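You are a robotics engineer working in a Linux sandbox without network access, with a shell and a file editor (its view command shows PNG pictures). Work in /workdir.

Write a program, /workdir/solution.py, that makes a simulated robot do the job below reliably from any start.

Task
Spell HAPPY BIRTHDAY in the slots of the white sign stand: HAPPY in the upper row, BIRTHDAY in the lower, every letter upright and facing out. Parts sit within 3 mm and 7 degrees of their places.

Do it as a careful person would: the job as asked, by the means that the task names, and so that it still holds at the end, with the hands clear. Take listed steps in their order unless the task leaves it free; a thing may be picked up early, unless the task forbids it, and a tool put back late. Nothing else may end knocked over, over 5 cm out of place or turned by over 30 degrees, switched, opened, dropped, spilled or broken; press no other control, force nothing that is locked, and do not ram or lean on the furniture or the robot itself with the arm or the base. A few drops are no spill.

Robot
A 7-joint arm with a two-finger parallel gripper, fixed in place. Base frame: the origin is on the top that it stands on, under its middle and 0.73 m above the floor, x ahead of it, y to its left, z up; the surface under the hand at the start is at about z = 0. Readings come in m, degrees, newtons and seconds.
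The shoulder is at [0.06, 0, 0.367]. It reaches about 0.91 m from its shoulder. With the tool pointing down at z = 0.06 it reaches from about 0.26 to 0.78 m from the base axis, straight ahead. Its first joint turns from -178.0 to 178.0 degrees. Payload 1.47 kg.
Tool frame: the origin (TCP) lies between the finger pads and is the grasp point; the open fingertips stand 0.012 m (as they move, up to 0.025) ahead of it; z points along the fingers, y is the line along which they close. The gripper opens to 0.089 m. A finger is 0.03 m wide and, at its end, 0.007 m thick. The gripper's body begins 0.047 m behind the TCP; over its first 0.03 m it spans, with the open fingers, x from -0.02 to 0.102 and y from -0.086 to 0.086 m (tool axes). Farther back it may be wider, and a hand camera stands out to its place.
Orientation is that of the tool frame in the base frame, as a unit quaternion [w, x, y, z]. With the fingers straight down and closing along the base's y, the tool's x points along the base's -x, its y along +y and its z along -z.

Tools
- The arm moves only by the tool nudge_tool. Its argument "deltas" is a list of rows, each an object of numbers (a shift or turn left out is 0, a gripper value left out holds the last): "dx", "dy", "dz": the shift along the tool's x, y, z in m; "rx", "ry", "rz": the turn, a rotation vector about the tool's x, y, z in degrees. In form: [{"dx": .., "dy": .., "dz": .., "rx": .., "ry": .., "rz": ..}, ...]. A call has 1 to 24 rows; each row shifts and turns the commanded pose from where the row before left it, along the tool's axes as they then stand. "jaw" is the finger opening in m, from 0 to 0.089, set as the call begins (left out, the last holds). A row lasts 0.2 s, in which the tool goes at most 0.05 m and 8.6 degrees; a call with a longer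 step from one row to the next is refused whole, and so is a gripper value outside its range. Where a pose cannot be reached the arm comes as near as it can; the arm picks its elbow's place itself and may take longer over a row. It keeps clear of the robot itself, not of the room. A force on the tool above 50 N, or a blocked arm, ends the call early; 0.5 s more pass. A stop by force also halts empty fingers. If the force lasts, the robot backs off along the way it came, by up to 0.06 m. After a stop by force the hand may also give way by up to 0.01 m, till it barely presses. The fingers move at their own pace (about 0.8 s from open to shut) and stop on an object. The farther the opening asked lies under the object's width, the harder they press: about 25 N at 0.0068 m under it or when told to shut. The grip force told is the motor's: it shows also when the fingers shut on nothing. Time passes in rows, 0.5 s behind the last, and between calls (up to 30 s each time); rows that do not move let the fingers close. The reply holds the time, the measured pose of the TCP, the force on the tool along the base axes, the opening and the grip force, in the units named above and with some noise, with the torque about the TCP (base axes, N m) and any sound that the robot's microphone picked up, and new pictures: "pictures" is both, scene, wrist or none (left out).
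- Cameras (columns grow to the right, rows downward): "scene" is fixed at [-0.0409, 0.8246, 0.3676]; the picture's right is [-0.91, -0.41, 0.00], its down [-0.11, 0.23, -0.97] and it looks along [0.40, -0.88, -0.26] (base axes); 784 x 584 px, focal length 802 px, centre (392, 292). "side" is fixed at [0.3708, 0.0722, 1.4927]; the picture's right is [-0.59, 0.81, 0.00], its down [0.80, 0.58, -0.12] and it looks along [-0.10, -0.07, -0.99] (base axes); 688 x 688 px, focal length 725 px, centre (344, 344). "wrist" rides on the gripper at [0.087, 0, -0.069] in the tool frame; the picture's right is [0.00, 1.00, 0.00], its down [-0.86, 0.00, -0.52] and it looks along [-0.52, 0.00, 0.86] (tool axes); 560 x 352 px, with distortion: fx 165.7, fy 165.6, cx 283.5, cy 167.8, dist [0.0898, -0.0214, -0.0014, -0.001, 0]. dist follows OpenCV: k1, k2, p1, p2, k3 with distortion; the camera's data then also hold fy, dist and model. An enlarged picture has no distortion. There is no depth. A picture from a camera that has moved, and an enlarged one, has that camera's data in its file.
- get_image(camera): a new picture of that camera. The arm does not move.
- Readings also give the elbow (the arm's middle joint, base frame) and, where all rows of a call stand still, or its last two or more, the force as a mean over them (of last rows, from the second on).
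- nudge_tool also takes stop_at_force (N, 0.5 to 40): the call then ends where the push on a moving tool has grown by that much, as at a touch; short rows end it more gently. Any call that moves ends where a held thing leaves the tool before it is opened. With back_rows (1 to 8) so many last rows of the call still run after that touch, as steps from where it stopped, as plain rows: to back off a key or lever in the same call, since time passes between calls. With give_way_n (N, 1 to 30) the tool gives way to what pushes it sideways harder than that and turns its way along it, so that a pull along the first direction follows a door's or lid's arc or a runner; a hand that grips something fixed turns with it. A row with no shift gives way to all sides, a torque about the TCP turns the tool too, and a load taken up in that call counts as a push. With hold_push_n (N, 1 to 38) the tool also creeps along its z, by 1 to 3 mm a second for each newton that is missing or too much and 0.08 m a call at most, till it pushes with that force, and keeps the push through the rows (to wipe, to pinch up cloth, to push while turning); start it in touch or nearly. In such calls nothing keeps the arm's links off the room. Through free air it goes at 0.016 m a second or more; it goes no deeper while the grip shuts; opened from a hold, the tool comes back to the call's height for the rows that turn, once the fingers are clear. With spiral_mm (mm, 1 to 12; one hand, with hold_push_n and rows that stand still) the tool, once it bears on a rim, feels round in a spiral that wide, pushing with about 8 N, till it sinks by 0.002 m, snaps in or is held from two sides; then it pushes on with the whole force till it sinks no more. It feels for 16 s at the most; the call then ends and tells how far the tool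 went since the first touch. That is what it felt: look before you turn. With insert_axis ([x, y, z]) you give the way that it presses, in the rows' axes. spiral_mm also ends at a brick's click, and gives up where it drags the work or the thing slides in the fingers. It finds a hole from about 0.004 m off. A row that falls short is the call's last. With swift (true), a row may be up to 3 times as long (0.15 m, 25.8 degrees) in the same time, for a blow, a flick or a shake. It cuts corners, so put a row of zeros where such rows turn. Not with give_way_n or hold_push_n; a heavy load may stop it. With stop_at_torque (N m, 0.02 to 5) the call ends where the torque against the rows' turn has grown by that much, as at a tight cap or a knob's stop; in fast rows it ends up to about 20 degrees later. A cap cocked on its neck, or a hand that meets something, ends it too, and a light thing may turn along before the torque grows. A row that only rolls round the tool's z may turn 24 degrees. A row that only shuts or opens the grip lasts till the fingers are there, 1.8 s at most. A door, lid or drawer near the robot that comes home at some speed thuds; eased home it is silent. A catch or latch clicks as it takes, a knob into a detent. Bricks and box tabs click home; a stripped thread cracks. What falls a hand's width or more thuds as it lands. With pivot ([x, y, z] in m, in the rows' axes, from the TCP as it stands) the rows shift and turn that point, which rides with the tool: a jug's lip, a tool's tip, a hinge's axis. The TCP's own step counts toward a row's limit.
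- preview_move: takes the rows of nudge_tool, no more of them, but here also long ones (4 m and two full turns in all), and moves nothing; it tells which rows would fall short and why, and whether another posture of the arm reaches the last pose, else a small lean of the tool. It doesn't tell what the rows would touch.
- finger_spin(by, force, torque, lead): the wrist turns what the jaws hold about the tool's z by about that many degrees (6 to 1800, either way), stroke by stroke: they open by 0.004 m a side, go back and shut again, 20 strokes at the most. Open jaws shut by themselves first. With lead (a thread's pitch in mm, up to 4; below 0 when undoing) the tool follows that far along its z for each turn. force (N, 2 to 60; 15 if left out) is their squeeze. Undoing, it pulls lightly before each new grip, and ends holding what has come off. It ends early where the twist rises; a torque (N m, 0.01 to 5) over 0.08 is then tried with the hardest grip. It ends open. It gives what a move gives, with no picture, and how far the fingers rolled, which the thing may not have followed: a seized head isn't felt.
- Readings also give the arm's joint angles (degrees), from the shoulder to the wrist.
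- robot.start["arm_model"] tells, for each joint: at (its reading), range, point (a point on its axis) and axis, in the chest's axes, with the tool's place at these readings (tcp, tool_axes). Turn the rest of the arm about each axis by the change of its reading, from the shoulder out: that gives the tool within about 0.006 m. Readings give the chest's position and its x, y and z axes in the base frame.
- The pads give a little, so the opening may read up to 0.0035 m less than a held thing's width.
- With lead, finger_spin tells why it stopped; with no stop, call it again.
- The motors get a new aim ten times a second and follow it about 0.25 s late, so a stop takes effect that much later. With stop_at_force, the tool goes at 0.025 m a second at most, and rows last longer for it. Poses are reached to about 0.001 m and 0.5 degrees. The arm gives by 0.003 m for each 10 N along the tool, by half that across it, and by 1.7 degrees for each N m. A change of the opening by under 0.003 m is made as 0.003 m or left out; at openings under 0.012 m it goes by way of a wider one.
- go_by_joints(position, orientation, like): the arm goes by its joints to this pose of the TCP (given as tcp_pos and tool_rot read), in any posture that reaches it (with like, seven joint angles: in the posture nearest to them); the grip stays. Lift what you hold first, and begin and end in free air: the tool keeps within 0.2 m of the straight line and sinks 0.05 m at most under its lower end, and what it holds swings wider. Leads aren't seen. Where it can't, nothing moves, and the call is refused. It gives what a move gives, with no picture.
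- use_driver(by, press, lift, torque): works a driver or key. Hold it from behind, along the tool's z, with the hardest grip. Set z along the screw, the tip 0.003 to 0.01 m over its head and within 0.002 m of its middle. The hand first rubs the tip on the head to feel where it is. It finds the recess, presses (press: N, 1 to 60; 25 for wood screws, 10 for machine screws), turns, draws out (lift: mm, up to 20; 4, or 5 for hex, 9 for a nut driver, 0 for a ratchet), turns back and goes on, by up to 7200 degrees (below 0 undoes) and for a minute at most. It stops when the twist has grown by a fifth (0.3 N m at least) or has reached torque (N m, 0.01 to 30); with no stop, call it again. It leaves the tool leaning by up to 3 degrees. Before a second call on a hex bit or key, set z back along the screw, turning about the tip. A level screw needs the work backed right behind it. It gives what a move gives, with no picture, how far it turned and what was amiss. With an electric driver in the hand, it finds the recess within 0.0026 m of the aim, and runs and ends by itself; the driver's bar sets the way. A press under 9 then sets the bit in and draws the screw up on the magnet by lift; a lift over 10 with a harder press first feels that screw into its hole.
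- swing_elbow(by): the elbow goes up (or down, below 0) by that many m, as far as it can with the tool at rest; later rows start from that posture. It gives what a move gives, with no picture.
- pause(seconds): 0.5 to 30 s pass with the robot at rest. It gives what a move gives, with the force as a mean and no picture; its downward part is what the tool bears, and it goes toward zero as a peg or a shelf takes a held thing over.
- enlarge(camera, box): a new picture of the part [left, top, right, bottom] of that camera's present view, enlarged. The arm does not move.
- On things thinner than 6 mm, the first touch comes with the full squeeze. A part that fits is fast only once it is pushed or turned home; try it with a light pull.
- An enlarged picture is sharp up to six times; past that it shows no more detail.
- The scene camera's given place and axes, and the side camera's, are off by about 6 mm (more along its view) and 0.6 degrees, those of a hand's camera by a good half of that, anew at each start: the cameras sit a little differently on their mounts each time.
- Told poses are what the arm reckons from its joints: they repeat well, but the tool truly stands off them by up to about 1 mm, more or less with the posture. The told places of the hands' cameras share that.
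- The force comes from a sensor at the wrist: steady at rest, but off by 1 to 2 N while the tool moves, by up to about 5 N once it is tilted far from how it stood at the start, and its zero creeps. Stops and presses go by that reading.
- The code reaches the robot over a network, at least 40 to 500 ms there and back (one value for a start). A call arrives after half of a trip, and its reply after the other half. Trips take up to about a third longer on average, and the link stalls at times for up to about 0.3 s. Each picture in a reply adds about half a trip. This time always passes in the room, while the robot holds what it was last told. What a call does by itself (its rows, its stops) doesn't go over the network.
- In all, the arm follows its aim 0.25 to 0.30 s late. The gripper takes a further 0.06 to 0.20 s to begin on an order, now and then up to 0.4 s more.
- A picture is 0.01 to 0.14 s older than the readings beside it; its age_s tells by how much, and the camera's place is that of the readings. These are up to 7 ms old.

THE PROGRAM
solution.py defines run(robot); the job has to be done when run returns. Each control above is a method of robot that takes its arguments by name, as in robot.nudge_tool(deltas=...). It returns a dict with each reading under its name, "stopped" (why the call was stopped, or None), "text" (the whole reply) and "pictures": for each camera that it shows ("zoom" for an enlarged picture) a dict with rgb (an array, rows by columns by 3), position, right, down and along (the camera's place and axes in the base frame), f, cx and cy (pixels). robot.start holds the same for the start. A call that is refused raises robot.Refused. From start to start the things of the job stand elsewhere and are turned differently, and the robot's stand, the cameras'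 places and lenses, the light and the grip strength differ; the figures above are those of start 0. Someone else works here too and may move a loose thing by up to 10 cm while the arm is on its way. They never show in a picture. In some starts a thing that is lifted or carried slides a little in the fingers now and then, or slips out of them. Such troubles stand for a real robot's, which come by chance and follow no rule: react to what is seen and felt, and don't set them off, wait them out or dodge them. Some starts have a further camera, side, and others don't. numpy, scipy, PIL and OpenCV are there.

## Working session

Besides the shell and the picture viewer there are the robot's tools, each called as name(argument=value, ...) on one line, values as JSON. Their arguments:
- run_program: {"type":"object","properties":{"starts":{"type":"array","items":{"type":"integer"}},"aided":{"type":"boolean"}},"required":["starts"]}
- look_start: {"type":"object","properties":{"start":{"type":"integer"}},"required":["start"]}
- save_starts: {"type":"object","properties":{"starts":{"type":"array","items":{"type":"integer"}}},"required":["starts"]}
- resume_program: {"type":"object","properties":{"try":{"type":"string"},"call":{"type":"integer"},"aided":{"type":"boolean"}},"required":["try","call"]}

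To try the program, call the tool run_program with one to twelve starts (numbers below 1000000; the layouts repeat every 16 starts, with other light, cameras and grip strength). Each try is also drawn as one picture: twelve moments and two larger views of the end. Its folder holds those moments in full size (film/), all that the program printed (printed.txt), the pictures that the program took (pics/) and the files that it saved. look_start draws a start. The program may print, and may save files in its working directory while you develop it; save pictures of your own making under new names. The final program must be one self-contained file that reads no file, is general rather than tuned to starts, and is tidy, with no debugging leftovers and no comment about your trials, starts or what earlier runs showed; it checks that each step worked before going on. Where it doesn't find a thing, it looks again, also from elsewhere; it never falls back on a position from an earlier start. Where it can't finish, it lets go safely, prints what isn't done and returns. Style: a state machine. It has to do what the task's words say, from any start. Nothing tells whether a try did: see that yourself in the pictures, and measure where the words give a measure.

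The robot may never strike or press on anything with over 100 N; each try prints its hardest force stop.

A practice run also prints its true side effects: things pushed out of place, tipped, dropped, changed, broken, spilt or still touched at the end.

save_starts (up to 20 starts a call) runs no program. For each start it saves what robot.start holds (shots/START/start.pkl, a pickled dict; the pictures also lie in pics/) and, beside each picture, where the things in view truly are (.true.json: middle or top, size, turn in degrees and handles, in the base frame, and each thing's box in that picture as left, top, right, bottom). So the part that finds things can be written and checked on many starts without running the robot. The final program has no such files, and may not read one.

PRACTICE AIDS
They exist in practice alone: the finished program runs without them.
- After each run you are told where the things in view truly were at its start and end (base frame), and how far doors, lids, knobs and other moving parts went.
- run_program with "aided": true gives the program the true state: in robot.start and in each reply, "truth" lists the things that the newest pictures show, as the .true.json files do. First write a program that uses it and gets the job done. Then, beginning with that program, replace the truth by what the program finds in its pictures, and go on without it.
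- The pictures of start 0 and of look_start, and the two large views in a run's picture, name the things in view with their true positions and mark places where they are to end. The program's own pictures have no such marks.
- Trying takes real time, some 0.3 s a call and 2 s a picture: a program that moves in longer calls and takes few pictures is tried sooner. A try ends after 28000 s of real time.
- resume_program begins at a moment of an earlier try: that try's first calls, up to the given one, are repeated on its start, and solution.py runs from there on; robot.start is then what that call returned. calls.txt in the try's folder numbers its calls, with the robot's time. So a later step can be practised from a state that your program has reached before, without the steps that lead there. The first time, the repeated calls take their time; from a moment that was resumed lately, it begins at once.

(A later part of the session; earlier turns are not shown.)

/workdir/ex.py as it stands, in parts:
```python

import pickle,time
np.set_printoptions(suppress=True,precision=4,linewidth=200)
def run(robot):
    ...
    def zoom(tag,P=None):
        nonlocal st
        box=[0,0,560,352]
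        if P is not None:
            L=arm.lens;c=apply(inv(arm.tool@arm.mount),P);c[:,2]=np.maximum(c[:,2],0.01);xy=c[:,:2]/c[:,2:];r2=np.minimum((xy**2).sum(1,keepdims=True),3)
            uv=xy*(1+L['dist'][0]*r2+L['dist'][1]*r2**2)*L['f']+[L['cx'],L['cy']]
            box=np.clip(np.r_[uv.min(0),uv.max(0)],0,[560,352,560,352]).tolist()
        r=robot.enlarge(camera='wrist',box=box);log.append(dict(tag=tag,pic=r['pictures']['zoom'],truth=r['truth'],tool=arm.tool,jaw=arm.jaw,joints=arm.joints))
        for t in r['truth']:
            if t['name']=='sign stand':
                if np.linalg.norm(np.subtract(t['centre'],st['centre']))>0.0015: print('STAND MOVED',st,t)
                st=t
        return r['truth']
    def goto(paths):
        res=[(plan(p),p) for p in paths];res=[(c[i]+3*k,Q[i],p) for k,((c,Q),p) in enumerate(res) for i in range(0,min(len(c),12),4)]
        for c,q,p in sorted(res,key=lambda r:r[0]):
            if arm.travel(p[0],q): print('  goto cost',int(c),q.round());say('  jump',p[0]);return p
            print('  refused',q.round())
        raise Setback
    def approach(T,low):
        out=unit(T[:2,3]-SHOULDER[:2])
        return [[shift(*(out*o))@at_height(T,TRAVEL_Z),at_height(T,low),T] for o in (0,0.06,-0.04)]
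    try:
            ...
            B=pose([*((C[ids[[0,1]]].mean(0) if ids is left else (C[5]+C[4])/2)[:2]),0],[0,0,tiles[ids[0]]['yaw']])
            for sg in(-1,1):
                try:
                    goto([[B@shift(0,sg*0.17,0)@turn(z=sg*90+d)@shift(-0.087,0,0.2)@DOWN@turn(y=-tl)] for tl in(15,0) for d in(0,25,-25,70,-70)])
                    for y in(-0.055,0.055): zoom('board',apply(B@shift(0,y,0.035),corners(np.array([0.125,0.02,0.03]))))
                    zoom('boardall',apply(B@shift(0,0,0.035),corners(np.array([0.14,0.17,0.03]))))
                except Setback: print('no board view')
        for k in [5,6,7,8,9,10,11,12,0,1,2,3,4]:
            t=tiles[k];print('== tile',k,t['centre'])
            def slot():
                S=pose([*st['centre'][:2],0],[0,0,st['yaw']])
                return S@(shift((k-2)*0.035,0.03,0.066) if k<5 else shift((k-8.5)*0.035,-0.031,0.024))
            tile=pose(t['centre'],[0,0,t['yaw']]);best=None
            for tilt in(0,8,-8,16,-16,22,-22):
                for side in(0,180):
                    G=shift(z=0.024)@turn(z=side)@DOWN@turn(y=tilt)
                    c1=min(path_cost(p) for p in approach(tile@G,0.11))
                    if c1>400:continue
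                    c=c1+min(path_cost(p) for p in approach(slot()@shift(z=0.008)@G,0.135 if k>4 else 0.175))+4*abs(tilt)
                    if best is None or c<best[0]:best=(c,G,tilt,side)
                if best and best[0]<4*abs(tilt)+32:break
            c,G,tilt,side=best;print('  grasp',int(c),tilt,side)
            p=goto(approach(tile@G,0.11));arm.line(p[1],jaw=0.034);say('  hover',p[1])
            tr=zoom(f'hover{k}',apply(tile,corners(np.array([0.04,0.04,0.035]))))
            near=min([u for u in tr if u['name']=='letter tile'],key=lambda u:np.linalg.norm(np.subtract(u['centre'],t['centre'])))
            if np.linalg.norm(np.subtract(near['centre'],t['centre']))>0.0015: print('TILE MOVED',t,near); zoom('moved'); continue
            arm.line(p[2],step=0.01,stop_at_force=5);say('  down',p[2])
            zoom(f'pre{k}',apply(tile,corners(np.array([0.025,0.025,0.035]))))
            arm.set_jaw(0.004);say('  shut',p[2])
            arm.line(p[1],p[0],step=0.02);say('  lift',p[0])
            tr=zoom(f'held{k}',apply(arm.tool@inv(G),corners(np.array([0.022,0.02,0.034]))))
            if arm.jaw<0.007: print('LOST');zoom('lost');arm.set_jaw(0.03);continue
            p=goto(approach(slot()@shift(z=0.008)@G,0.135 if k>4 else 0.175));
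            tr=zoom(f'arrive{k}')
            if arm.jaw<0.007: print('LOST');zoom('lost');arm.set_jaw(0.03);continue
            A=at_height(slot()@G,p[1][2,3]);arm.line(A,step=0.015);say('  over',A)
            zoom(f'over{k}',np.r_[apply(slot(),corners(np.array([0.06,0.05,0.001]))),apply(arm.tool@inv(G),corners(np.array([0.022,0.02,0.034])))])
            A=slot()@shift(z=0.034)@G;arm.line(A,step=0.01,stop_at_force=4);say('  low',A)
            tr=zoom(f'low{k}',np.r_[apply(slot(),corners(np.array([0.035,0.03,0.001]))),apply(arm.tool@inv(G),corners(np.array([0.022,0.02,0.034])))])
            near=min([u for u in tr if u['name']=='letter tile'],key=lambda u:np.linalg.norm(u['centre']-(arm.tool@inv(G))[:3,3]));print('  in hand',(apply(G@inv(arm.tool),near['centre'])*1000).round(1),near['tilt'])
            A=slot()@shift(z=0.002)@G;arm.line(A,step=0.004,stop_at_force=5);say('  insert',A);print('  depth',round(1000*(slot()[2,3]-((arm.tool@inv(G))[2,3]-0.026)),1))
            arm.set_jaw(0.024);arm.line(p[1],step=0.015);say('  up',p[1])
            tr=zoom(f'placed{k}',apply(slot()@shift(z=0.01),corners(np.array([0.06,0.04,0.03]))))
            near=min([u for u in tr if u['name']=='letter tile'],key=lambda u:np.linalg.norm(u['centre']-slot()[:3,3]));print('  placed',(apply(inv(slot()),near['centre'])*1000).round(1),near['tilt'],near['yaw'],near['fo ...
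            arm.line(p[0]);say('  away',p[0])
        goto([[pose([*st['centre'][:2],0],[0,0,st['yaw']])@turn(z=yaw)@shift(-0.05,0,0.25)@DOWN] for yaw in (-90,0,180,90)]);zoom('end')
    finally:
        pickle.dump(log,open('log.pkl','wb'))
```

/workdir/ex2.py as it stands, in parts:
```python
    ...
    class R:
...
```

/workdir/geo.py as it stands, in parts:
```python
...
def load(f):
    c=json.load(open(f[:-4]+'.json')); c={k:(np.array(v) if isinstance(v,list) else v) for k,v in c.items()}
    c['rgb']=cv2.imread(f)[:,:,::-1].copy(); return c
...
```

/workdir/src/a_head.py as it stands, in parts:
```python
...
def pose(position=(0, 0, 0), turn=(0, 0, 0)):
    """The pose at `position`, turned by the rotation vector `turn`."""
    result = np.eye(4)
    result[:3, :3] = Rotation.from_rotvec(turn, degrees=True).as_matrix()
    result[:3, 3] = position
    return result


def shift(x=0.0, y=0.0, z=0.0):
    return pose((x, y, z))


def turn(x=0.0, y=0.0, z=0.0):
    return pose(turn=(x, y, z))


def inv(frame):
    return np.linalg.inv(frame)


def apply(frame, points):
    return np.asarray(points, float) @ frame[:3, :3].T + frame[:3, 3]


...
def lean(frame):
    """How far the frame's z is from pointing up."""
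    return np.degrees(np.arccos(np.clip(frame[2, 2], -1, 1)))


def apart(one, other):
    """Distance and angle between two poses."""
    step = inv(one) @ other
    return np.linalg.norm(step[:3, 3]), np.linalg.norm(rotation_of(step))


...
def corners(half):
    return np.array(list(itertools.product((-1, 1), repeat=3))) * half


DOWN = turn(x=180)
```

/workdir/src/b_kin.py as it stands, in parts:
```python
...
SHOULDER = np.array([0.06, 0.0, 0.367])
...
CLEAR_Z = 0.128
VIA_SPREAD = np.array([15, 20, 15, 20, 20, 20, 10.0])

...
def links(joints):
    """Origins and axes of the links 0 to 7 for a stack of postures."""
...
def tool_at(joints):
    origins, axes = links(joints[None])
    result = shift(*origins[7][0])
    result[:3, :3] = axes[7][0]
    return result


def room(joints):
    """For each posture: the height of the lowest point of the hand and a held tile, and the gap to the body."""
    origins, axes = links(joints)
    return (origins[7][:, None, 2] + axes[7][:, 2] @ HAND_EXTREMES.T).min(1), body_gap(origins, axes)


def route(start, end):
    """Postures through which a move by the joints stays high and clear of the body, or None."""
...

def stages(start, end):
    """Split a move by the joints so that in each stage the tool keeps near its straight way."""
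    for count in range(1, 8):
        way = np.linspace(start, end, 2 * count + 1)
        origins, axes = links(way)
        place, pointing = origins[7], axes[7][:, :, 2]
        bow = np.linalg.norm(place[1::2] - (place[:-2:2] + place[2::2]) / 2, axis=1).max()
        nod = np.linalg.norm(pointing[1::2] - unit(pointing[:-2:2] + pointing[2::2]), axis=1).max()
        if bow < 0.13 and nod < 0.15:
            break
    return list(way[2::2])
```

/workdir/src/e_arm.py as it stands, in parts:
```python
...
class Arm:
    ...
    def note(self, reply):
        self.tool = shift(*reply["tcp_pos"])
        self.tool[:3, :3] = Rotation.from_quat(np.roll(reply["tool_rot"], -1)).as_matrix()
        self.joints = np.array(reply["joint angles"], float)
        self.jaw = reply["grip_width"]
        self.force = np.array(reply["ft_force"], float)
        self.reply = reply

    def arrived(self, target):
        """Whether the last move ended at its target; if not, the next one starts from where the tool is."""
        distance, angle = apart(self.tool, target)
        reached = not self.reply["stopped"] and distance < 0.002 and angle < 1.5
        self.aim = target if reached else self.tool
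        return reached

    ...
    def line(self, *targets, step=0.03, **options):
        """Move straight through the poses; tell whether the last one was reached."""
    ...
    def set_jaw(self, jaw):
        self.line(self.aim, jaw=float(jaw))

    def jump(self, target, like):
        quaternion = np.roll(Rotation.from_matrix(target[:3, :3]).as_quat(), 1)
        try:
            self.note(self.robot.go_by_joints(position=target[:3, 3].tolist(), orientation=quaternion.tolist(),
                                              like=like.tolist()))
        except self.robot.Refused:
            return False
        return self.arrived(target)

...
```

```bash
cd /workdir && cat runs/011_start4/printed.txt | cut -c1-170 | head -50; cat > /tmp/t1.py <<'E'
exec(open('src/a_head.py').read()+open('src/b_kin.py').read())
np.set_printoptions(suppress=True,precision=3,linewidth=200)
for arm in ([0,-13,0,136],[0,-20,0,125],[0,-25,0,125],[0,-10,0,125],[0,-15,0,130]):
    v=180-arm[1]-arm[3]
    for w in ([0,v,0],[0,0,0],[90,0,0],[170,0,0],[170,-v,0]):
        q=np.array(arm+w,float);T=tool_at(q);print(q,T[:3,3],round(180-lean(T)),room(q[None]))
E
python3 /tmp/t1.py
```

```text
[-18.6 -17.9   0.8 143.2   0.3  54.6  99.5] [ 0.403 -0.11   0.28 ] 0.0119
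   ok  [-20. -13.   0. 136.   0.  57.  60.] [-18.7, -12.9, -1.4, 136.0, -0.3, 57.0, 60.3] [-0.3 -0.5 -0.4] None 0
True
--
   ok  [-20. -13.   0. 136. -30.  57.  60.] [-22.3, -12.9, 2.2, 136.0, -29.6, 56.8, 59.6] [-0.1  0.1 -0.1] None 25
   ok  [-20. -13.   0. 136. -60.  57.  60.] [-20.5, -13.1, 0.4, 136.2, -60.2, 56.7, 60.2] [-0.4 -0.5  0.1] None 50
   ok  [-20. -13.   0. 136. -90.  57.  60.] [-22.7, -13.0, 2.4, 135.9, -89.9, 56.4, 59.8] [ 0.3 -0.4  0.6] None 73
   ok  [ -20.  -13.    0.  136. -120.   57.   60.] [-19.9, -12.8, 0.1, 135.9, -120.0, 57.5, 60.0] [ 0.1 -0.1  0.1] None 93
   ok  [ -20.  -13.    0.  136. -150.   57.   60.] [-20.5, -12.9, 0.4, 136.0, -150.2, 57.1, 60.3] [ 0.1 -0.   0.5] None 108
   ok  [ -20.  -13.    0.  136. -170.   57.   60.] [-20.7, -12.8, 0.6, 136.0, -170.1, 57.4, 60.1] [ 0.  -0.7  0.1] None 113
--
   ok  [ -20.  -13.    0.  136. -170.   30.   60.] [-19.4, -12.9, -0.6, 135.9, -169.8, 30.0, 59.7] [0.2 0.5 0.1] None 87
   ok  [ -20.  -13.    0.  136. -170.   10.   60.] [-18.8, -13.0, -1.3, 136.1, -168.6, 10.2, 58.2] [ 0.  0. -0.] None 67
   ok  [ -20.  -13.    0.  136. -170.  -10.   60.] [-21.5, -12.9, 0.7, 136.2, -166.1, -10.1, 55.7] [ 0.3  1.  -0.4] None 47
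   ok  [ -20.  -13.    0.  136. -170.  -30.   60.] [-25.6, -13.2, 4.5, 136.3, -167.2, -30.0, 56.9] [-0.2 -0.4 -0.1] None 28
   ok  [ -20.  -13.    0.  136. -170.  -57.   60.] [-21.8, -13.0, 1.5, 136.0, -169.5, -57.1, 59.5] [-0.1  0.1  0. ] None 8
--
   ok  [ -20.  -13.    0.  136. -170.  -30.   60.] [-22.7, -12.9, 1.9, 136.1, -168.1, -30.1, 57.9] [ 0.  -0.1 -0.4] None 28
   ok  [ -20.  -13.    0.  136. -170.    0.   60.] [-14.9, -13.0, -6.0, 136.2, -165.3, 0.2, 53.7] [0.2 0.2 0.1] None 57
   ok  [ -20.  -13.    0.  136. -170.   57.   60.] [-20.2, -13.0, 0.1, 136.0, -170.1, 57.0, 60.2] [-0.1  0.1  0.2] None 113
   ok  [-20. -13.   0. 136. -90.  57.  60.] [-19.0, -12.9, -0.9, 136.0, -90.3, 57.3, 60.1] [ 0.   0.3 -0.4] None 73
   ok  [-20. -13.   0. 136.   0.  57.  60.] [-19.0, -13.1, -1.0, 136.0, -0.1, 56.9, 60.0] [-0.   0.1  0.4] None 0
--
   ok  [-20. -13.   0. 136.   0.   0. -80.] [-18.2, -12.9, -2.6, 136.0, -5.9, -0.3, -74.9] [ 0.4  0.5 -0.4] None 57
   ok  [-20. -13.   0. 136. -80.   0.   0.] [-22.1, -13.0, 2.1, 135.9, -80.3, -0.2, 0.8] [ 0.2 -0.1  0.1] None 57
   ok  [ -20.  -13.    0.  136. -120.    0.   40.] [-19.3, -13.0, -0.5, 136.2, -119.6, 0.5, 39.8] [-0.2  0.4 -0. ] None 57
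   ok  [ -20.  -13.    0.  136. -165.    0.   85.] [-16.9, -13.1, -3.8, 136.4, -160.5, 0.5, 79.5] [ 0.5 -0.   0.1] None 57
   ok  [ -20.  -13.    0.  136. -165.  -57.   85.] [-20.1, -12.8, 0.1, 135.9, -164.9, -57.1, 84.9] [0.6 0.1 0.3] None 13
   ok  [ -20.  -13.    0.  136. -165.    0.   85.] [-18.3, -13.0, -1.6, 135.8, -165.8, -0.2, 85.4] [0.1 0.3 0.6] None 57
   ok  [-20. -13.   0. 136.   0.   0. -80.] [-17.8, -12.9, -2.8, 135.9, -4.5, 0.1, -76.1] [ 0.3 -0.3 -0.1] None 57
   ok  [-20. -13.   0. 136.   0.  57. -80.] [-18.1, -13.2, -1.8, 136.2, -0.6, 56.9, -79.6] [-0.4  0.1  0.2] None 0
--
   ok  [-20. -13.   0. 136.   0.  57. -80.] [-18.0, -13.0, -1.8, 136.1, -0.6, 56.8, -79.5] [0.4 0.4 0.1] None 0
   ok  [-20. -13.   0. 136.   0.   0. -80.] [-18.2, -12.9, -2.2, 135.9, -3.3, 0.0, -77.2] [ 0.4  0.2 -0.1] None 57
   ok  [-20. -13.   0. 136.   0.   0. -50.] [-23.4, -12.9, 4.1, 135.8, 5.8, 0.1, -54.9] [ 0.  -0.4  0.1] None 57
   ok  [-20. -13.   0. 136.   0.   0.   0.] [-22.2, -12.9, 2.6, 135.8, 3.0, 0.3, -2.2] [0.2 0.1 0.5] None 57
   ok  [-20. -13.   0. 136.   0.   0.  80.] [-22.6, -12.9, 3.0, 136.1, 3.6, -0.3, 77.0] [ 0.1  0.3 -0.3] None 57
   ok  [-20. -13.   0. 136.   0.  57.  80.] [-20.0, -12.8, 0.0, 135.9, 0.1, 57.1, 79.9] [-0.3 -0.  -0.4] None 0
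--
   ok  [-20. -13.   0. 136.   0.  57.  80.] [-20.0, -12.8, 0.0, 135.9, 0.1, 57.0, 79.9] [ 0.2 -0.1 -0.2] None 0
   ok  [-20. -13.   0. 136.  60.  30.  40.] [-18.6, -13.0, -1.3, 136.1, 60.1, 29.6, 39.9] [-0.3 -0.4  0.1] None 47
   ok  [-20. -13.   0. 136.  90.   0.   0.] [-18.7, -12.9, -1.3, 136.0, 89.7, 0.0, -0.2] [-0.1 -0.2 -0.8] None 57
   REF [-20. -13.   0. 136. 120. -30. -40.] it found no way there; nothing moved
   REF [-20. -13.   0. 136. 165. -57. -80.] it found no way there; nothing moved
[  0. -13.   0. 136.   0.  57.   0.] [0.451 0.    0.296] 0 (array([0.241]), array([0.086]))
[  0. -13.   0. 136.   0.   0.   0.] [0.623 0.    0.472] 57 (array([0.442]), array([0.086]))
[  0. -13.   0. 136.  90.   0.   0.] [ 0.582 -0.076  0.408] 57 (array([0.358]), array([0.086]))
[  0. -13.   0. 136. 170.   0.   0.] [ 0.541 -0.013  0.345] 57 (array([0.29]), array([0.086]))
[  0. -13.   0. 136. 170. -57.   0.] [ 0.301 -0.043  0.299] 8 (array([0.244]), array([0.084]))
[  0. -20.   0. 125.   0.  75.   0.] [0.436 0.    0.399] 0 (array([0.344]), array([0.079]))
[  0. -20.   0. 125.   0.   0.   0.] [0.618 0.    0.656] 75 (array([0.642]), array([0.079]))
[  0. -20.   0. 125.  90.   0.   0.] [ 0.599 -0.076  0.583] 75 (array([0.525]), array([0.079]))
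[  0. -20.   0. 125. 170.   0.   0.] [ 0.579 -0.013  0.51 ] 75 (array([0.428]), array([0.079]))
[  0. -20.   0. 125. 170. -75.   0.] [ 0.285 -0.045  0.403] 10 (array([0.349]), array([0.079]))
[  0. -25.   0. 125.   0.  80.   0.] [0.411 0.    0.425] 0 (array([0.37]), array([0.074]))
[  0. -25.   0. 125.   0.   0.   0.] [0.591 0.    0.704] 80 (array([0.694]), array([0.074]))
[  0. -25.   0. 125.  90.   0.   0.] [ 0.578 -0.076  0.629] 80 (array([0.57]), array([0.074]))
[  0. -25.   0. 125. 170.   0.   0.] [ 0.565 -0.013  0.555] 80 (array([0.467]), array([0.074]))
[  0. -25.   0. 125. 170. -80.   0.] [ 0.259 -0.045  0.428] 10 (array([0.374]), array([0.074]))
[  0. -10.   0. 125.   0.  65.   0.] [0.48  0.    0.343] 0 (array([0.288]), array([0.089]))
[  0. -10.   0. 125.   0.   0.   0.] [0.66  0.    0.555] 65 (array([0.531]), array([0.089]))
[  0. -10.   0. 125.  90.   0.   0.] [ 0.628 -0.076  0.486] 65 (array([0.431]), array([0.089]))
[  0. -10.   0. 125. 170.   0.   0.] [ 0.596 -0.013  0.418] 65 (array([0.35]), array([0.089]))
[  0. -10.   0. 125. 170. -65.   0.] [ 0.33  -0.044  0.347] 9 (array([0.292]), array([0.089]))
[  0. -15.   0. 130.   0.  65.   0.] [0.454 0.    0.342] 0 (array([0.287]), array([0.084]))
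[  0. -15.   0. 130.   0.   0.   0.] [0.634 0.    0.554] 65 (array([0.53]), array([0.084]))
[  0. -15.   0. 130.  90.   0.   0.] [ 0.602 -0.076  0.485] 65 (array([0.43]), array([0.084]))
[  0. -15.   0. 130. 170.   0.   0.] [ 0.57  -0.013  0.417] 65 (array([0.349]), array([0.084]))
[  0. -15.   0. 130. 170. -65.   0.] [ 0.304 -0.044  0.346] 9 (array([0.291]), array([0.084]))
```

```bash
cd /workdir && cat > /tmp/t1.py <<'E'
exec(open('src/a_head.py').read()+open('src/b_kin.py').read())
np.set_printoptions(suppress=True,precision=3,linewidth=200)
arm=[-20,-13,0,136]
def chk(a,b,tag):
    W=np.linspace(arm+list(a),arm+list(b),41);o,ax=links(W);R=ax[7];u=R[0].T@[0,0,1]
    tilt=np.degrees(np.arccos(np.clip((R@u)[:,2],-1,1)));tz=np.degrees(np.arccos(-R[:,2,2]))
    P=o[7];line=np.linspace(P[0],P[-1],41)
    print(tag,a,b,'tilt end %.1f max %.1f'%(tilt[-1],tilt.max()),'tz %.0f %.0f max %.0f'%(tz[0],tz[-1],tz.max()),'sink %.3f'%(min(P[0,2],P[-1,2])-P[:,2].min()),'bow %.3f'%np.linalg.norm(P-line,axis=1).max(), 'turn %.0f'%apart(tool_at(W[0]),tool_at(W[-1]))[1])
for a,b in [((-56,25,58),(-111,-8,55)),((90,0,0),(120,-30,-40)),((-80,0,140),(-165,0,60)),((90,0,0),(165,-57,-80))]: chk(a,b,'REF')
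for a,b in [((-170,57,60),(-90,57,60)),((-90,57,60),(0,57,60)),((0,57,60),(0,0,-80)),((0,0,-80),(-80,0,0)),((-165,0,85),(0,0,-80)),((0,0,0),(0,0,80)),((0,57,80),(60,30,40)),((60,30,40),(90,0,0))]: chk(a,b,'ok ')
E
python3 /tmp/t1.py
```

```text
REF (-56, 25, 58) (-111, -8, 55) tilt end 27.6 max 27.6 tz 46 54 max 57 sink 0.000 bow 0.036 turn 66
REF (90, 0, 0) (120, -30, -40) tilt end 27.5 max 27.5 tz 57 47 max 57 sink 0.000 bow 0.019 turn 32
REF (-80, 0, 140) (-165, 0, 60) tilt end 112.5 max 112.5 tz 57 57 max 57 sink 0.000 bow 0.020 turn 165
REF (90, 0, 0) (165, -57, -80) tilt end 56.6 max 56.6 tz 57 13 max 57 sink 0.000 bow 0.080 turn 57
ok  (-170, 57, 60) (-90, 57, 60) tilt end 65.2 max 65.2 tz 113 73 max 113 sink 0.000 bow 0.039 turn 80
ok  (-90, 57, 60) (0, 57, 60) tilt end 72.7 max 72.7 tz 73 0 max 73 sink 0.000 bow 0.049 turn 90
ok  (0, 57, 60) (0, 0, -80) tilt end 57.0 max 57.0 tz 0 57 max 57 sink 0.000 bow 0.031 turn 145
ok  (0, 0, -80) (-80, 0, 0) tilt end 0.0 max 0.0 tz 57 57 max 57 sink 0.000 bow 0.018 turn 0
ok  (-165, 0, 85) (0, 0, -80) tilt end 0.0 max 0.0 tz 57 57 max 57 sink 0.000 bow 0.066 turn 0
ok  (0, 0, 0) (0, 0, 80) tilt end 65.2 max 65.2 tz 57 57 max 57 sink 0.000 bow 0.000 turn 80
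ok  (0, 57, 80) (60, 30, 40) tilt end 47.1 max 47.1 tz 0 47 max 47 sink 0.000 bow 0.033 turn 47
ok  (60, 30, 40) (90, 0, 0) tilt end 27.5 max 27.5 tz 47 57 max 57 sink 0.000 bow 0.019 turn 32
```

```bash
cd /workdir && python3 - <<'E'
s=open('src/b_kin.py').read()
i=s.index('def stages(start, end):')
s=s[:i]+'''def turning_stops(start, end):
    """Postures in which the wrist is straightened and turned over, high above the table."""
    sweep = end[4] - start[4]
    if abs(sweep) < 70:
        return []
    places = links(np.array([start, end]))[0][7] - SHOULDER
    arm = [np.degrees(np.arctan2(places[:, 1], places[:, 0])).mean(), *TURNING_ARM]
    roll = np.clip(end[6], max(-165, -165 - sweep), min(165, 165 - sweep))
    return [np.array([*arm, start[4], 0, roll + sweep]), np.array([*arm, end[4], 0, roll])]


def bow(start, end):
    """How far the tool leaves the straight line in a move by the joints."""
    first, middle, last = links(np.linspace(start, end, 3))[0][7]
    return np.linalg.norm(middle - (first + last) / 2)
'''
s=s.replace("VIA_SPREAD =","TURNING_ARM = (-13.0, 0.0, 136.0)\nVIA_SPREAD =")
open('src/b_kin.py','w').write(s)
s=open('src/e_arm.py').read()
i=s.index('    def jump(self')
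s=s[:i]+'''    def jump(self, target, like, splits=4):
        """Go by the joints to a pose; a way that is refused or swings wide is taken in halves."""
        if splits == 0 or bow(self.joints, like) < 0.14:
            quaternion = np.roll(Rotation.from_matrix(target[:3, :3]).as_quat(), 1)
            try:
                self.note(self.robot.go_by_joints(position=target[:3, 3].tolist(), orientation=quaternion.tolist(),
                                                  like=like.tolist()))
                return self.arrived(target)
            except self.robot.Refused:
                print("  (refused)", self.joints.round(), like.round())
                if splits == 0:
                    return False
        middle = (self.joints + like) / 2
        return self.jump(tool_at(middle), middle, splits - 1) and self.jump(target, like, splits - 1)

    def travel(self, target, like):
        """Go by the joints to a pose, in the given posture; tell whether it was reached."""
        stops = [self.joints, *turning_stops(self.joints, like), like]
        legs = [route(start, end) for start, end in zip(stops, stops[1:])]
        if any(leg is None for leg in legs):
            return False
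        way = [joints for leg in legs for joints in leg]
        return all(self.jump(tool_at(joints), joints) for joints in way[:-1]) and self.jump(target, like)
'''
open('src/e_arm.py','w').write(s)
E
cat src/a_head.py src/b_kin.py src/c_view.py src/e_arm.py ex.py > solution.py
```

```text
(no output)
```

run_program(starts=[4], aided=true)

```text
start 4: the program ran to its end; ended at 486 s after 313 calls; force stops 0; side effects: none; picture: runs/012_start4/film.png
truly, at the start (base frame, m): sign stand middle [0.219, -0.168, 0.033], turned -94.0 degrees; letter tile middle [0.31, -0.515, 0.035], turned -91.0 degrees; letter tile middle [0.265, 0.047, 0.035], turned -90.0 degrees; letter tile middle [0.375, 0.233, 0.035], turned 90.0 degrees; letter tile middle [0.42, -0.454, 0.035], turned -91.0 degrees; letter tile middle [0.311, -0.391, 0.035], turned -91.0 degrees; letter tile middle [0.419, -0.578, 0.035], turned -91.0 degrees; letter tile middle [0.265, 0.171, 0.035], turned -90.0 degrees; letter tile middle [0.375, 0.109, 0.035], turned -90.0 degrees; letter tile middle [0.265, 0.233, 0.035], turned 90.0 degrees; letter tile middle [0.375, 0.047, 0.035], turned -90.0 degrees; letter tile middle [0.42, -0.516, 0.035], turned -91.0 degrees; letter tile middle [0.309, -0.577, 0.035], turned -91.0 degrees; letter tile middle [0.375, 0.171, 0.035], turned -90.0 degrees; spare letter middle [0.421, -0.392, 0.035], turned -91.0 degrees; spare letter middle [0.31, -0.453, 0.035], turned -91.0 degrees
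truly, at the end (base frame, m): sign stand middle [0.219, -0.168, 0.033], turned -94.0 degrees; letter tile middle [0.253, -0.1, 0.08], turned -93.0 degrees; letter tile middle [0.251, -0.135, 0.08], turned -93.0 degrees; letter tile middle [0.249, -0.17, 0.08], turned -94.0 degrees; letter tile middle [0.246, -0.204, 0.08], turned -94.0 degrees; letter tile middle [0.244, -0.24, 0.08], turned -94.0 degrees; letter tile middle [0.195, -0.044, 0.038], turned -94.0 degrees; letter tile middle [0.193, -0.078, 0.038], turned -94.0 degrees; letter tile middle [0.191, -0.113, 0.038], turned -94.0 degrees; letter tile middle [0.189, -0.148, 0.038], turned -94.0 degrees; letter tile middle [0.187, -0.183, 0.038], turned -93.0 degrees; letter tile middle [0.185, -0.218, 0.038], turned -94.0 degrees; letter tile middle [0.182, -0.253, 0.038], turned -94.0 degrees; letter tile middle [0.18, -0.288, 0.038], turned -94.0 degrees; spare letter middle [0.421, -0.392, 0.035], turned -91.0 degrees; favour jar lid middle [0.565, -0.1, 0.081], turned 90.0 degrees
7.2 
  low [0.  0.1 0. ] [-47.7, -8.5, 0.0, 168.1, 0.1, 20.4, 46.2] F [0.0, -0.5, 0.4] g 0.0119 18.9 t 449.9 
  in hand [ 0.1 -0.6 -1. ] 0
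  insert [-0.1  0.3 12.1] [-47.6, -2.8, -0.1, 168.0, 0.0, 14.7, 46.3] F [0.1, -0.7, 0.1] g 0.0119 19.4 t 452.0 ["stopped in row 7: the force on the tool changed by as much as was asked; the commanded pose now lies on the row's line, as far along as the tool got"]
  depth 11.9
  up [-0.3 -0.1  0.5] [-47.5, -21.6, -0.4, 166.7, -0.2, 34.8, 46.4] F [-0.2, -0.7, -0.1] g 0.0241 0.1 t 454.6 
  placed [-1.  -0.6 14. ] 0 -94.0 [0.054, 0.106]
  away [ 0.1 -0.9  0.2] [-47.4, -24.5, -0.4, 165.7, -0.2, 38.7, 46.4] F [0.0, -0.5, -0.1] g 0.0241 0.1 t 455.5 
== tile 4 [0.311, -0.391, 0.035]
  grasp 10 0 180
  goto cost 4 [ -57.   11.    0.  128.    0.   41. -146.]
  jump [0.  0.  0.6] [-53.5, 10.7, -3.9, 128.3, 0.9, 41.1, -147.0] F [0.0, -0.3, -0.1] g 0.0241 0.1 t 460.7 
  hover [-0.4 -0.2  0.2] [-56.9, 21.6, -0.4, 129.7, 0.1, 28.9, -146.4] F [0.1, -0.9, 0.2] g 0.0339 0.1 t 461.9 
  down [0.2 0.  0.5] [-57.1, 29.6, -0.2, 128.7, -0.1, 21.8, -146.2] F [0.0, -0.5, 0.1] g 0.0339 0.0 t 464.7 
  shut [0.1 0.  0.4] [-57.0, 29.6, -0.2, 128.7, -0.1, 21.8, -146.2] F [-0.2, -0.4, 0.0] g 0.0119 19.0 t 466.0 
  lift [ 0.   0.1 -0.1] [-57.2, 10.8, 0.0, 128.3, -0.2, 41.1, -146.2] F [0.0, -0.5, -0.2] g 0.0119 19.1 t 468.2 
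  goto cost 6 [ -53.  -19.    0.  161.    0.   38. -139.]
  jump [-0.1 -0.1  0. ] [-50.9, -18.6, -1.7, 161.1, -1.0, 37.6, -137.7] F [0.0, -0.6, -0.1] g 0.0119 18.5 t 470.0 
  over [ 0.3 -0.1  0.2] [-50.7, -15.7, -1.9, 161.8, -1.1, 33.9, -137.7] F [0.0, -0.8, -0.1] g 0.0119 18.6 t 471.1 
  low [-0.   0.6  0.6] [-49.9, -4.3, -2.7, 163.2, -0.9, 21.1, -137.8] F [0.3, -0.6, 0.1] g 0.0119 18.7 t 473.9 
  in hand [-0.3  0.  -0.6] 0
  insert [ 0.5 -0.2 12. ] [-49.6, 1.2, -2.9, 162.9, -0.2, 15.9, -138.3] F [0.2, -0.7, 0.2] g 0.0119 19.1 t 475.9 ["stopped in row 7: the force on the tool changed by as much as was asked; the commanded pose now lies on the row's line, as far along as the tool got"]
  depth 12.0
  up [-0.   0.1 -0.2] [-49.3, -15.8, -3.5, 162.0, -1.9, 33.7, -137.2] F [0.0, -0.7, -0.3] g 0.0241 0.1 t 478.6 
  placed [ 0.1 -0.  14. ] 0 -94.0 [0.054, 0.106]
  away [-0.4  0.3  0.4] [-49.2, -18.8, -3.6, 161.2, -2.0, 37.5, -137.0] F [0.0, -0.6, -0.2] g 0.0241 0.0 t 479.5 
  goto cost 23 [-15. -39. -25. 161. -18.  56. 160.]
  jump [-0.3  0.6  0.8] [-17.7, -38.4, -21.8, 161.3, -16.5, 56.0, 158.1] F [-0.1, -0.5, 0.0] g 0.0241 0.1 t 486.0
```

View /workdir/runs/012_start4/film.png

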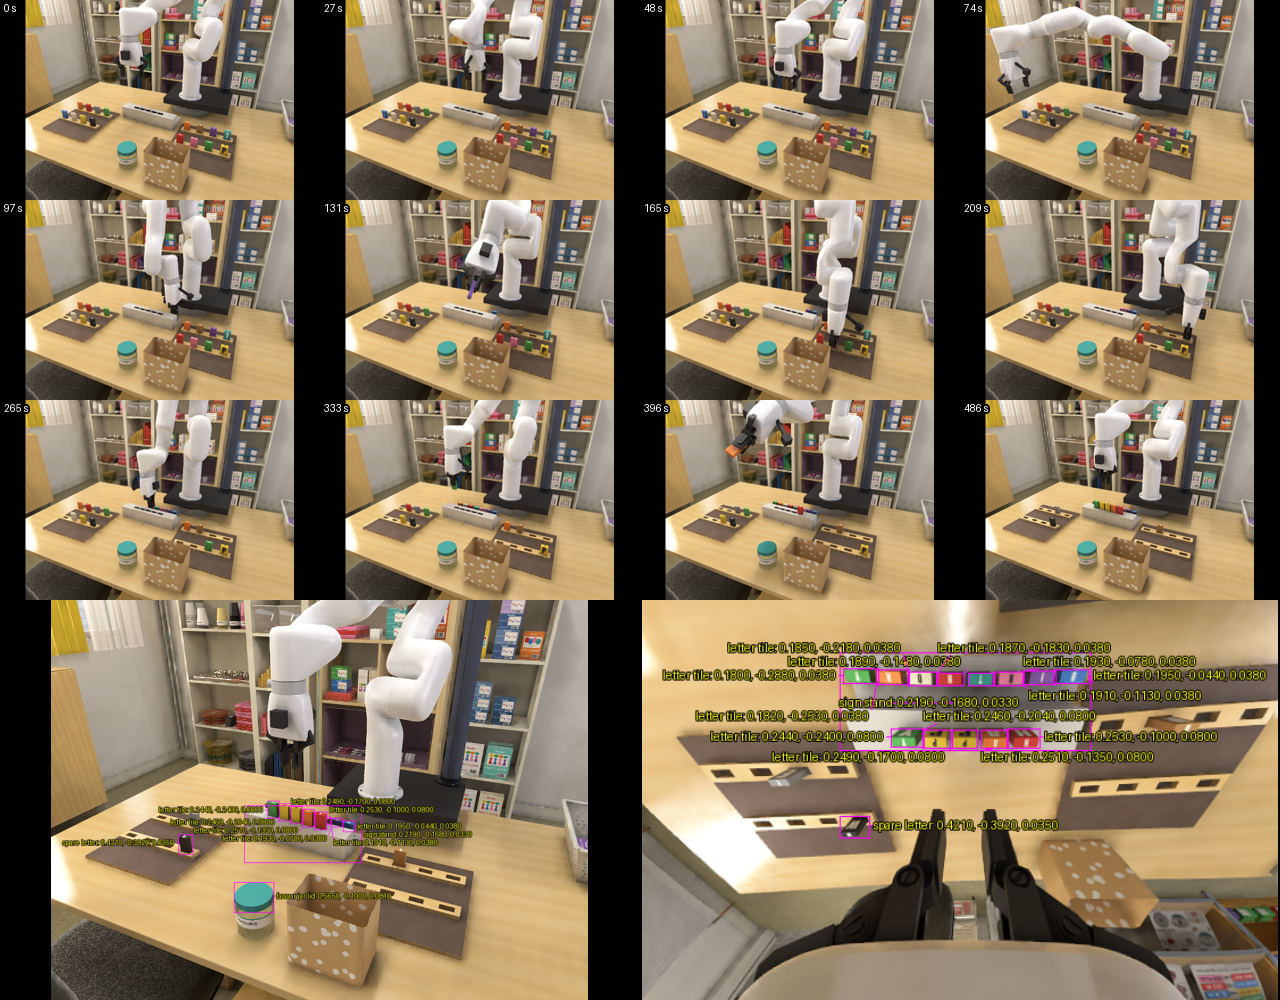

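```bash
cd /workdir && grep -E "refused|MOVED|LOST|grasp|in hand|depth|placed|no cal|no board" runs/012_start4/printed.txt | cut -c1-150 | paste -sd' ' | sed 's/grasp/\ngrasp/g' | tr -s ' '; du -sh runs/012_start4; df -h /workdir | tail -1
```

```text
 refused [ -92. -57. 38. 171. 35. 64. -107.] refused [-67. 18. -2. 118. 23. 41. 95.] 
grasp 100 8 180 in hand [1. 0.1 1.7] 1 depth 2.9 placed [ 0.5 -1.6 14. ] 0 -94.0 [0.012, 0.064] 
grasp 108 -8 180 (refused) [ 2. -13. 4. 136. 151. 0. 8.] [ 18. -23. -23. 164. 154. -40. 112.] in hand [ 0.4 0.4 -0.5] 0 depth 10.3 placed [-0.5 -1.2 14. ] 0 -94.0 [0.012, 0.064] 
grasp 101 0 180 in hand [-0.6 0.4 0.4] 1 depth 8.3 placed [-0.4 -0.8 14. ] 0 -94.0 [0.012, 0.064] 
grasp 94 0 180 in hand [-0.5 0.1 1. ] 0 depth 2.5 placed [-0.4 -0.3 14. ] 0 -94.0 [0.012, 0.064] 
grasp 70 -8 0 in hand [-0.1 0.1 0.2] 0 depth 1.6 placed [-0.3 0.1 14. ] 0 -93.0 [0.012, 0.064] 
grasp 11 0 0 in hand [-1.2 0.1 0.1] 0 depth 12.5 placed [-0.3 0.6 14. ] 0 -94.0 [0.012, 0.064] 
grasp 10 0 180 in hand [-0.8 -0.2 -0.1] 0 depth 12.6 placed [-0.1 0. 14. ] 0 -94.0 [0.012, 0.064] 
grasp 12 0 180 in hand [-0.5 -0.2 -0.1] 0 depth 12.5 placed [-0.1 0.5 14. ] 0 -94.0 [0.012, 0.064] 
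grasp 80 -8 0 in hand [-0.9 -0. 0.3] 0 depth 1.4 placed [-0.2 -0.8 14. ] 0 -93.0 [0.054, 0.106] 
grasp 100 8 180 (refused) [ -11. -7. 10. 151. -165. -37. 76.] [ -11. -13. 0. 136. -165. 0. 41.] in hand [-0. 0.4 -0.1] 0 depth 1.3 placed [-0.2 -0.4 14. ] 0 -93.0 [0.054, 0.106] 
grasp 15 0 0 in hand [ 0.5 -0.6 0.3] 0 depth 12.4 placed [-0.1 0.1 14. ] 0 -94.0 [0.054, 0.106] 
grasp 10 0 0 in hand [ 0.1 -0.6 -1. ] 0 depth 11.9 placed [-1. -0.6 14. ] 0 -94.0 [0.054, 0.106] 
grasp 10 0 180 in hand [-0.3 0. -0.6] 0 depth 12.0 placed [ 0.1 -0. 14. ] 0 -94.0 [0.054, 0.106]
100M	runs/012_start4
/dev/vda        252G  1.7G   80G   3% /
```

```bash
cd /workdir && grep -E "^  (low|insert|up) " runs/012_start4/printed.txt | cut -c1-150 | head -33; grep -n -A3 -B1 "refused \[" runs/012_start4/printed.txt | cut -c1-200; head -30 runs/012_start4/calls.txt | cut -c1-200
```

```text
  low [ 0.3 -0.4  0.3] [-46.9, 9.5, 4.7, 163.3, -154.9, -13.3, 27.1] F [-0.1, 0.1, -0.4] g 0.0119 19.4 t 95.4 
  insert [-0.1  0.  21.1] [-50.5, 12.6, 7.0, 163.3, -152.6, -10.3, 23.1] F [-0.2, -0.2, -0.5] g 0.0119 19.3 t 97.0 ["stopped in row 5: the force on th
  up [ 1.1 -0.3  0.6] [-38.3, -3.7, 1.6, 162.4, -164.6, -26.7, 43.3] F [-0.2, -0.1, -0.3] g 0.0241 0.1 t 99.8 
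  low [-0.6 -0.   0.5] [27.2, 6.5, -24.3, 168.9, 138.7, -8.1, 138.0] F [0.1, 0.1, -0.1] g 0.0119 19.3 t 139.9 
  insert [-0.3 -0.  13.7] [34.1, 14.0, -29.6, 167.8, 140.4, -1.8, 138.7] F [-2.1, -1.1, -0.3] g 0.0119 19.5 t 141.9 ["out of reach, approached as far 
  up [ 0.1 -0.  -0.2] [16.0, -8.7, -20.5, 166.6, 151.8, -24.2, 115.7] F [0.1, -0.2, -0.1] g 0.0241 0.0 t 144.5 
  low [-0.2 -0.1 -0.4] [21.2, 23.3, -82.0, 170.0, -104.9, -24.2, -39.9] F [-0.2, -0.2, 0.0] g 0.0119 18.9 t 185.0 
  insert [-0.1 -0.3 15.7] [9.9, 20.6, -71.1, 172.9, -90.8, -19.4, -55.2] F [-2.4, -1.0, 0.5] g 0.0119 19.1 t 186.7 ["out of reach, approached as far a
  up [-0.2  0.6  0.7] [46.3, 33.3, -106.7, 166.2, -123.9, -39.4, -18.5] F [-0.1, -0.1, -0.3] g 0.0241 0.0 t 189.5 
  low [-0.4 -0.1  0. ] [-5.9, 16.5, -59.0, 160.2, -127.6, -17.9, -20.7] F [-0.2, -0.2, 0.2] g 0.0119 19.4 t 231.6 
  insert [ 0.2 -0.2 21.5] [-14.4, 16.8, -51.5, 161.4, -121.2, -15.3, -28.5] F [0.0, -0.2, 0.0] g 0.0119 18.5 t 233.1 ["stopped in row 4: the force on 
  up [0.  0.7 0.3] [35.3, 13.6, -95.3, 156.5, -149.9, -28.0, 6.9] F [0.1, -0.3, -0.2] g 0.0241 0.1 t 235.9 
  low [-1.   0.3 -0.2] [-63.6, -1.6, 8.8, 172.2, 19.2, 16.3, 20.3] F [0.0, -0.1, 0.1] g 0.0119 19.5 t 265.1 
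  insert [-0.4  0.3 22.4] [-63.0, 1.9, 8.9, 171.7, 21.4, 13.3, 18.6] F [0.1, -0.4, -0.1] g 0.0119 19.6 t 266.6 ["stopped in row 4: the force on the to
  up [-0.1  0.3 -0.1] [-64.6, -19.1, 8.0, 172.5, 13.5, 33.6, 25.0] F [0.2, -0.2, -0.1] g 0.0241 0.0 t 269.2 
  low [ 0.4  0.  -0.1] [-57.9, 0.8, -2.0, 172.3, 1.5, 6.8, 32.3] F [-0.1, -0.3, 0.1] g 0.0119 18.9 t 287.8 
  insert [ 0.1 -0.5 11.5] [-59.7, 8.1, 0.8, 171.1, 5.4, 0.7, 29.5] F [0.0, -0.1, 0.1] g 0.0119 19.1 t 290.0 ["stopped in row 8: the force on the tool 
  up [0.3 0.1 0. ] [-57.8, -17.0, -3.0, 172.8, -2.9, 24.4, 36.2] F [0.2, -0.3, -0.2] g 0.0241 0.0 t 292.6 
  low [0.1 0.2 0.1] [-62.5, 4.4, -1.5, 166.5, 1.5, 9.2, -151.4] F [0.1, 0.0, -0.1] g 0.0119 19.3 t 313.8 
  insert [ 0.  -0.3 11.4] [-63.4, 10.7, -0.3, 165.5, 2.6, 3.9, -152.3] F [0.5, -0.6, 0.8] g 0.0119 18.7 t 315.9 ["stopped in row 7: the force on the t
  up [-0.4  0.7  0.4] [-62.3, -11.1, -2.2, 167.4, -0.8, 23.6, -149.8] F [0.1, -0.3, 0.1] g 0.0241 0.0 t 318.7 
  low [ 0.6 -0.5  0.1] [-63.0, 8.2, -3.7, 160.5, 2.8, 11.5, -155.4] F [0.2, -0.2, 0.1] g 0.0119 19.1 t 337.7 
  insert [ 0.7 -0.2 11.5] [-64.2, 13.5, -2.1, 159.8, 4.3, 6.8, -156.5] F [-0.1, -0.2, 1.0] g 0.0119 19.0 t 339.8 ["stopped in row 7: the force on the 
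  up [-0.2  0.2  0.3] [-62.6, -5.2, -5.1, 161.2, -1.1, 24.0, -152.7] F [0.4, -0.5, 0.0] g 0.0241 0.0 t 342.4 
  low [ 0.1  0.4 -0.3] [-16.7, -19.4, -18.9, 176.3, 1.9, 26.2, 58.2] F [0.3, -0.2, 0.1] g 0.0119 18.9 t 363.9 
  insert [ 0.3 -0.7 22.6] [-14.9, -16.1, -20.2, 176.2, 3.9, 22.9, 56.4] F [0.3, -0.4, 0.0] g 0.0119 18.6 t 365.5 ["stopped in row 4: the force on the 
  up [-0.2  0.4  0.2] [-21.6, -35.1, -14.8, 174.4, -2.0, 43.7, 61.8] F [0.3, -0.2, 0.0] g 0.0241 0.0 t 368.3 
  low [-0.7 -0.7  0.1] [-30.9, -14.6, -8.8, 172.4, 9.1, 26.9, -133.6] F [0.2, -0.3, 0.0] g 0.0119 19.2 t 402.1 
  insert [-0.5 -0.4 22.7] [-29.5, -11.8, -9.6, 172.4, 10.9, 24.1, -134.9] F [0.0, -0.5, 0.1] g 0.0119 18.6 t 403.6 ["stopped in row 4: the force on th
  up [ 0.4 -0.2  0.4] [-33.5, -28.3, -7.6, 170.4, 4.3, 42.6, -129.1] F [0.1, -0.5, 0.0] g 0.0241 0.1 t 406.3 
  low [-0.3  0.5 -0.3] [-40.9, -13.0, -1.4, 172.4, -0.7, 20.7, 52.2] F [0.0, -0.5, 0.3] g 0.0119 18.9 t 428.0 
  insert [-0.   0.2 11.6] [-40.6, -6.3, -1.6, 172.3, -0.4, 14.1, 52.0] F [0.1, -0.5, 0.0] g 0.0119 18.9 t 430.1 ["stopped in row 7: the force on the t
  up [-0.5  0.7  0.3] [-41.0, -27.6, -1.2, 171.1, -0.8, 36.4, 52.9] F [0.2, -0.6, 0.0] g 0.0241 0.1 t 432.7 
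9-  jump [0.1 1.  0.2] [-10.0, -50.8, -27.9, 171.8, -25.4, 58.2, 104.8] F [0.0, -0.2, 0.0] g 0.0887 0.1 t 16.1 
10:  refused [ -92.  -57.   38.  171.   35.   64. -107.]
11-  goto cost 59 [ -6. -19. -40. 151. 162. -45. 152.]
12-  jump [-0.   0.2  0.1] [-6.3, -19.7, -40.5, 151.5, 162.1, -45.0, 151.8] F [-0.1, 0.0, -0.1] g 0.0887 0.0 t 27.0 
13-  goto cost 25 [ -51.  -30.    0.  163.    0.   46. -162.]
--
20-  jump [ 0.7  0.1 -0.2] [13.2, 3.3, 6.4, 134.1, 5.4, 57.1, 16.1] F [-0.2, -0.2, -0.4] g 0.0887 0.0 t 59.3 
21:  refused [-67.  18.  -2. 118.  23.  41.  95.]
22-  goto cost 10 [-76.  15.   7. 120.  18.  47.  74.]
23-  jump [0.2 0.6 0.2] [-76.2, 15.4, 7.0, 120.4, 18.0, 46.7, 73.7] F [-0.1, 0.2, -0.2] g 0.0887 0.1 t 64.6 
24-  goto cost 6 [-49.  46.   3.  70. -13.  75. -41.]
1 5.2 s go_by_joints
2 5.3 s enlarge
3 7.9 s go_by_joints
4 8.0 s enlarge
5 9.8 s go_by_joints
6 9.8 s enlarge
7 13.4 s go_by_joints
8 16.1 s go_by_joints
9 16.1 s enlarge
10 18.4 s go_by_joints
11 22.8 s go_by_joints
12 27.0 s go_by_joints
13 27.0 s enlarge
14 33.8 s go_by_joints
15 37.5 s go_by_joints
16 41.4 s go_by_joints
17 41.5 s enlarge
18 48.5 s go_by_joints
19 48.5 s enlarge
20 55.2 s go_by_joints
21 55.2 s enlarge
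22 55.3 s enlarge
23 55.4 s enlarge
24 59.3 s go_by_joints
25 59.4 s enlarge
26 59.5 s enlarge
27 59.6 s enlarge
28 62.0 s go_by_joints
29 64.6 s go_by_joints
30 64.7 s enlarge
```

```bash
cd /workdir && python3 - <<'E'
s=open('ex.py').read()
s=s.replace("import pickle,time\n","import pickle,time,builtins\n_f=open('log.txt','w')\ndef print(*a,show=False):\n    builtins.print(*a,file=_f,flush=True)\n    if show: builtins.print(*a)\n")
s=s.replace("print('STAND MOVED',st,t)","print('STAND MOVED',tag,st['centre'],st['yaw'],t['centre'],t['yaw'],show=True)")
s=s.replace("print('TILE MOVED',t,near); zoom('moved'); continue","print('TILE MOVED',k,t['centre'],near['centre'],near['yaw'],near['tilt'],show=True); zoom('moved'); arm.line(p[0]); continue")
s=s.replace("print('LOST');zoom('lost');arm.set_jaw(0.03);continue","print('LOST',k,arm.tool[:3,3],arm.reply['text'][-300:],show=True);zoom('lost');arm.set_jaw(0.03);world(f'lost{k}');around(k);continue")
s=s.replace("step=0.004,stop_at_force=5","step=0.004,stop_at_force=12").replace("shift(z=0.002)@G;arm.line","shift(z=0.011)@G;arm.line")
s=s.replace("    def goto(paths):","""    known=[dict(t) for t in T0];fresh=[]
    def world(tag):
        nonlocal st
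        r=robot.get_image(camera='side' if 'side' in robot.start['pictures'] else 'scene');fresh.clear()
        for t in r['truth']:
            if t['name']=='sign stand' and np.linalg.norm(np.subtract(t['centre'],st['centre']))>0.0015: print('STAND MOVED',tag,st['centre'],st['yaw'],t['centre'],t['yaw'],show=True);st=t
            if not any(u['name']==t['name'] and np.linalg.norm(np.subtract(u['centre'],t['centre']))<0.002 for u in known):
                known.append(t);S=pose([*st['centre'][:2],0],[0,0,st['yaw']]);c=apply(inv(S),t['centre'])
                if not(abs(c[0])<0.15 and abs(c[1])<0.05 and t['tilt']<4): print('NEW',tag,t['name'],t['centre'],t['yaw'],t['tilt'],show=True);fresh.append(t)
    def around(k):
        for t in list(fresh):
            if 'letter' not in t['name']: continue
            for yaw in(0,120,240):
                try: goto([[shift(*t['centre'][:2],0)@turn(z=yaw+d)@shift(-0.04,0,0.2)@DOWN] for d in(0,40,-40)]);zoom(f'fallen{k}',np.add(t['centre'],corners(np.array([0.05,0.05,0.03]))))
                except Setback: pass
    def goto(paths):""")
s=s.replace("t=tiles[k];print('== tile',k,t['centre'])","t=tiles[k];print('== tile',k,t['centre']);world(f'before{k}');around(k)")
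s=s.replace("            c,G,tilt,side=best;","            if best is None or not np.isfinite(best[0]): print('NO GRASP',k,show=True);continue\n            c,G,tilt,side=best;")
s=s.replace("print('  in hand',(apply(G@inv(arm.tool),near['centre'])*1000).round(1),near['tilt'])","e=apply(G@inv(arm.tool),near['centre'])*1000;print('  in hand',k,e.round(1),near['tilt'],show=np.abs(e).max()>2.5 or near['tilt']>2)")
s=s.replace("    finally:","    except Setback: print('GAVE UP',show=True)\n    finally:")
s=s.replace("for o in (0,0.06,-0.04)]","for o in (0,0.06,-0.04,-0.08)]")
open('ex.py','w').write(s)
E
cat src/a_head.py src/b_kin.py src/c_view.py src/e_arm.py ex.py > solution.py; python3 -c "
import pickle
s=pickle.load(open('shots/0/start.pkl','rb'));print(s.keys())"; python3 -c "
import json,glob
print([ {k:v for k,v in t.items()} for t in json.load(open(glob.glob('shots/0/pics/*side.true.json')[0]))['things']][:3])
print(set(t['name'] for f in glob.glob('shots/*/pics/*.true.json') for t in json.load(open(f))['things']))"
```

```text
dict_keys(['stopped', 'text', 'time_s', 'tcp_pos', 'tool_rot', 'ft_force', 'torque', 'grip_width', 'grip_force', 'joint angles', 'elbow', 'chest position', 'chest axes', 'pictures', 'arm_model'])
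[{'name': 'sign stand', 'centre': [0.365, -0.072, 0.033], 'size': [0.3, 0.108, 0.066], 'yaw': 56.0, 'tilt': 0, 'foot_top_z': [0.0, 0.066], 'box': [248, 349, 341, 470]}, {'name': 'letter tile', 'centre': [0.28, -0.416, 0.035], 'size': [0.028, 0.012, 0.052], 'yaw': -92.0, 'tilt': 0, 'foot_top_z': [0.009, 0.061], 'box': [171, 249, 189, 267]}, {'name': 'letter tile', 'centre': [0.265, 0.147, 0.035], 'size': [0.028, 0.012, 0.052], 'yaw': -90.0, 'tilt': 0, 'foot_top_z': [0.009, 0.061], 'box': [400, 407, 416, 420]}]
{'sign stand', 'spare letter', 'left letter board', 'favour jar', 'favour jar lid', 'letter tile', 'kraft party bag'}
```

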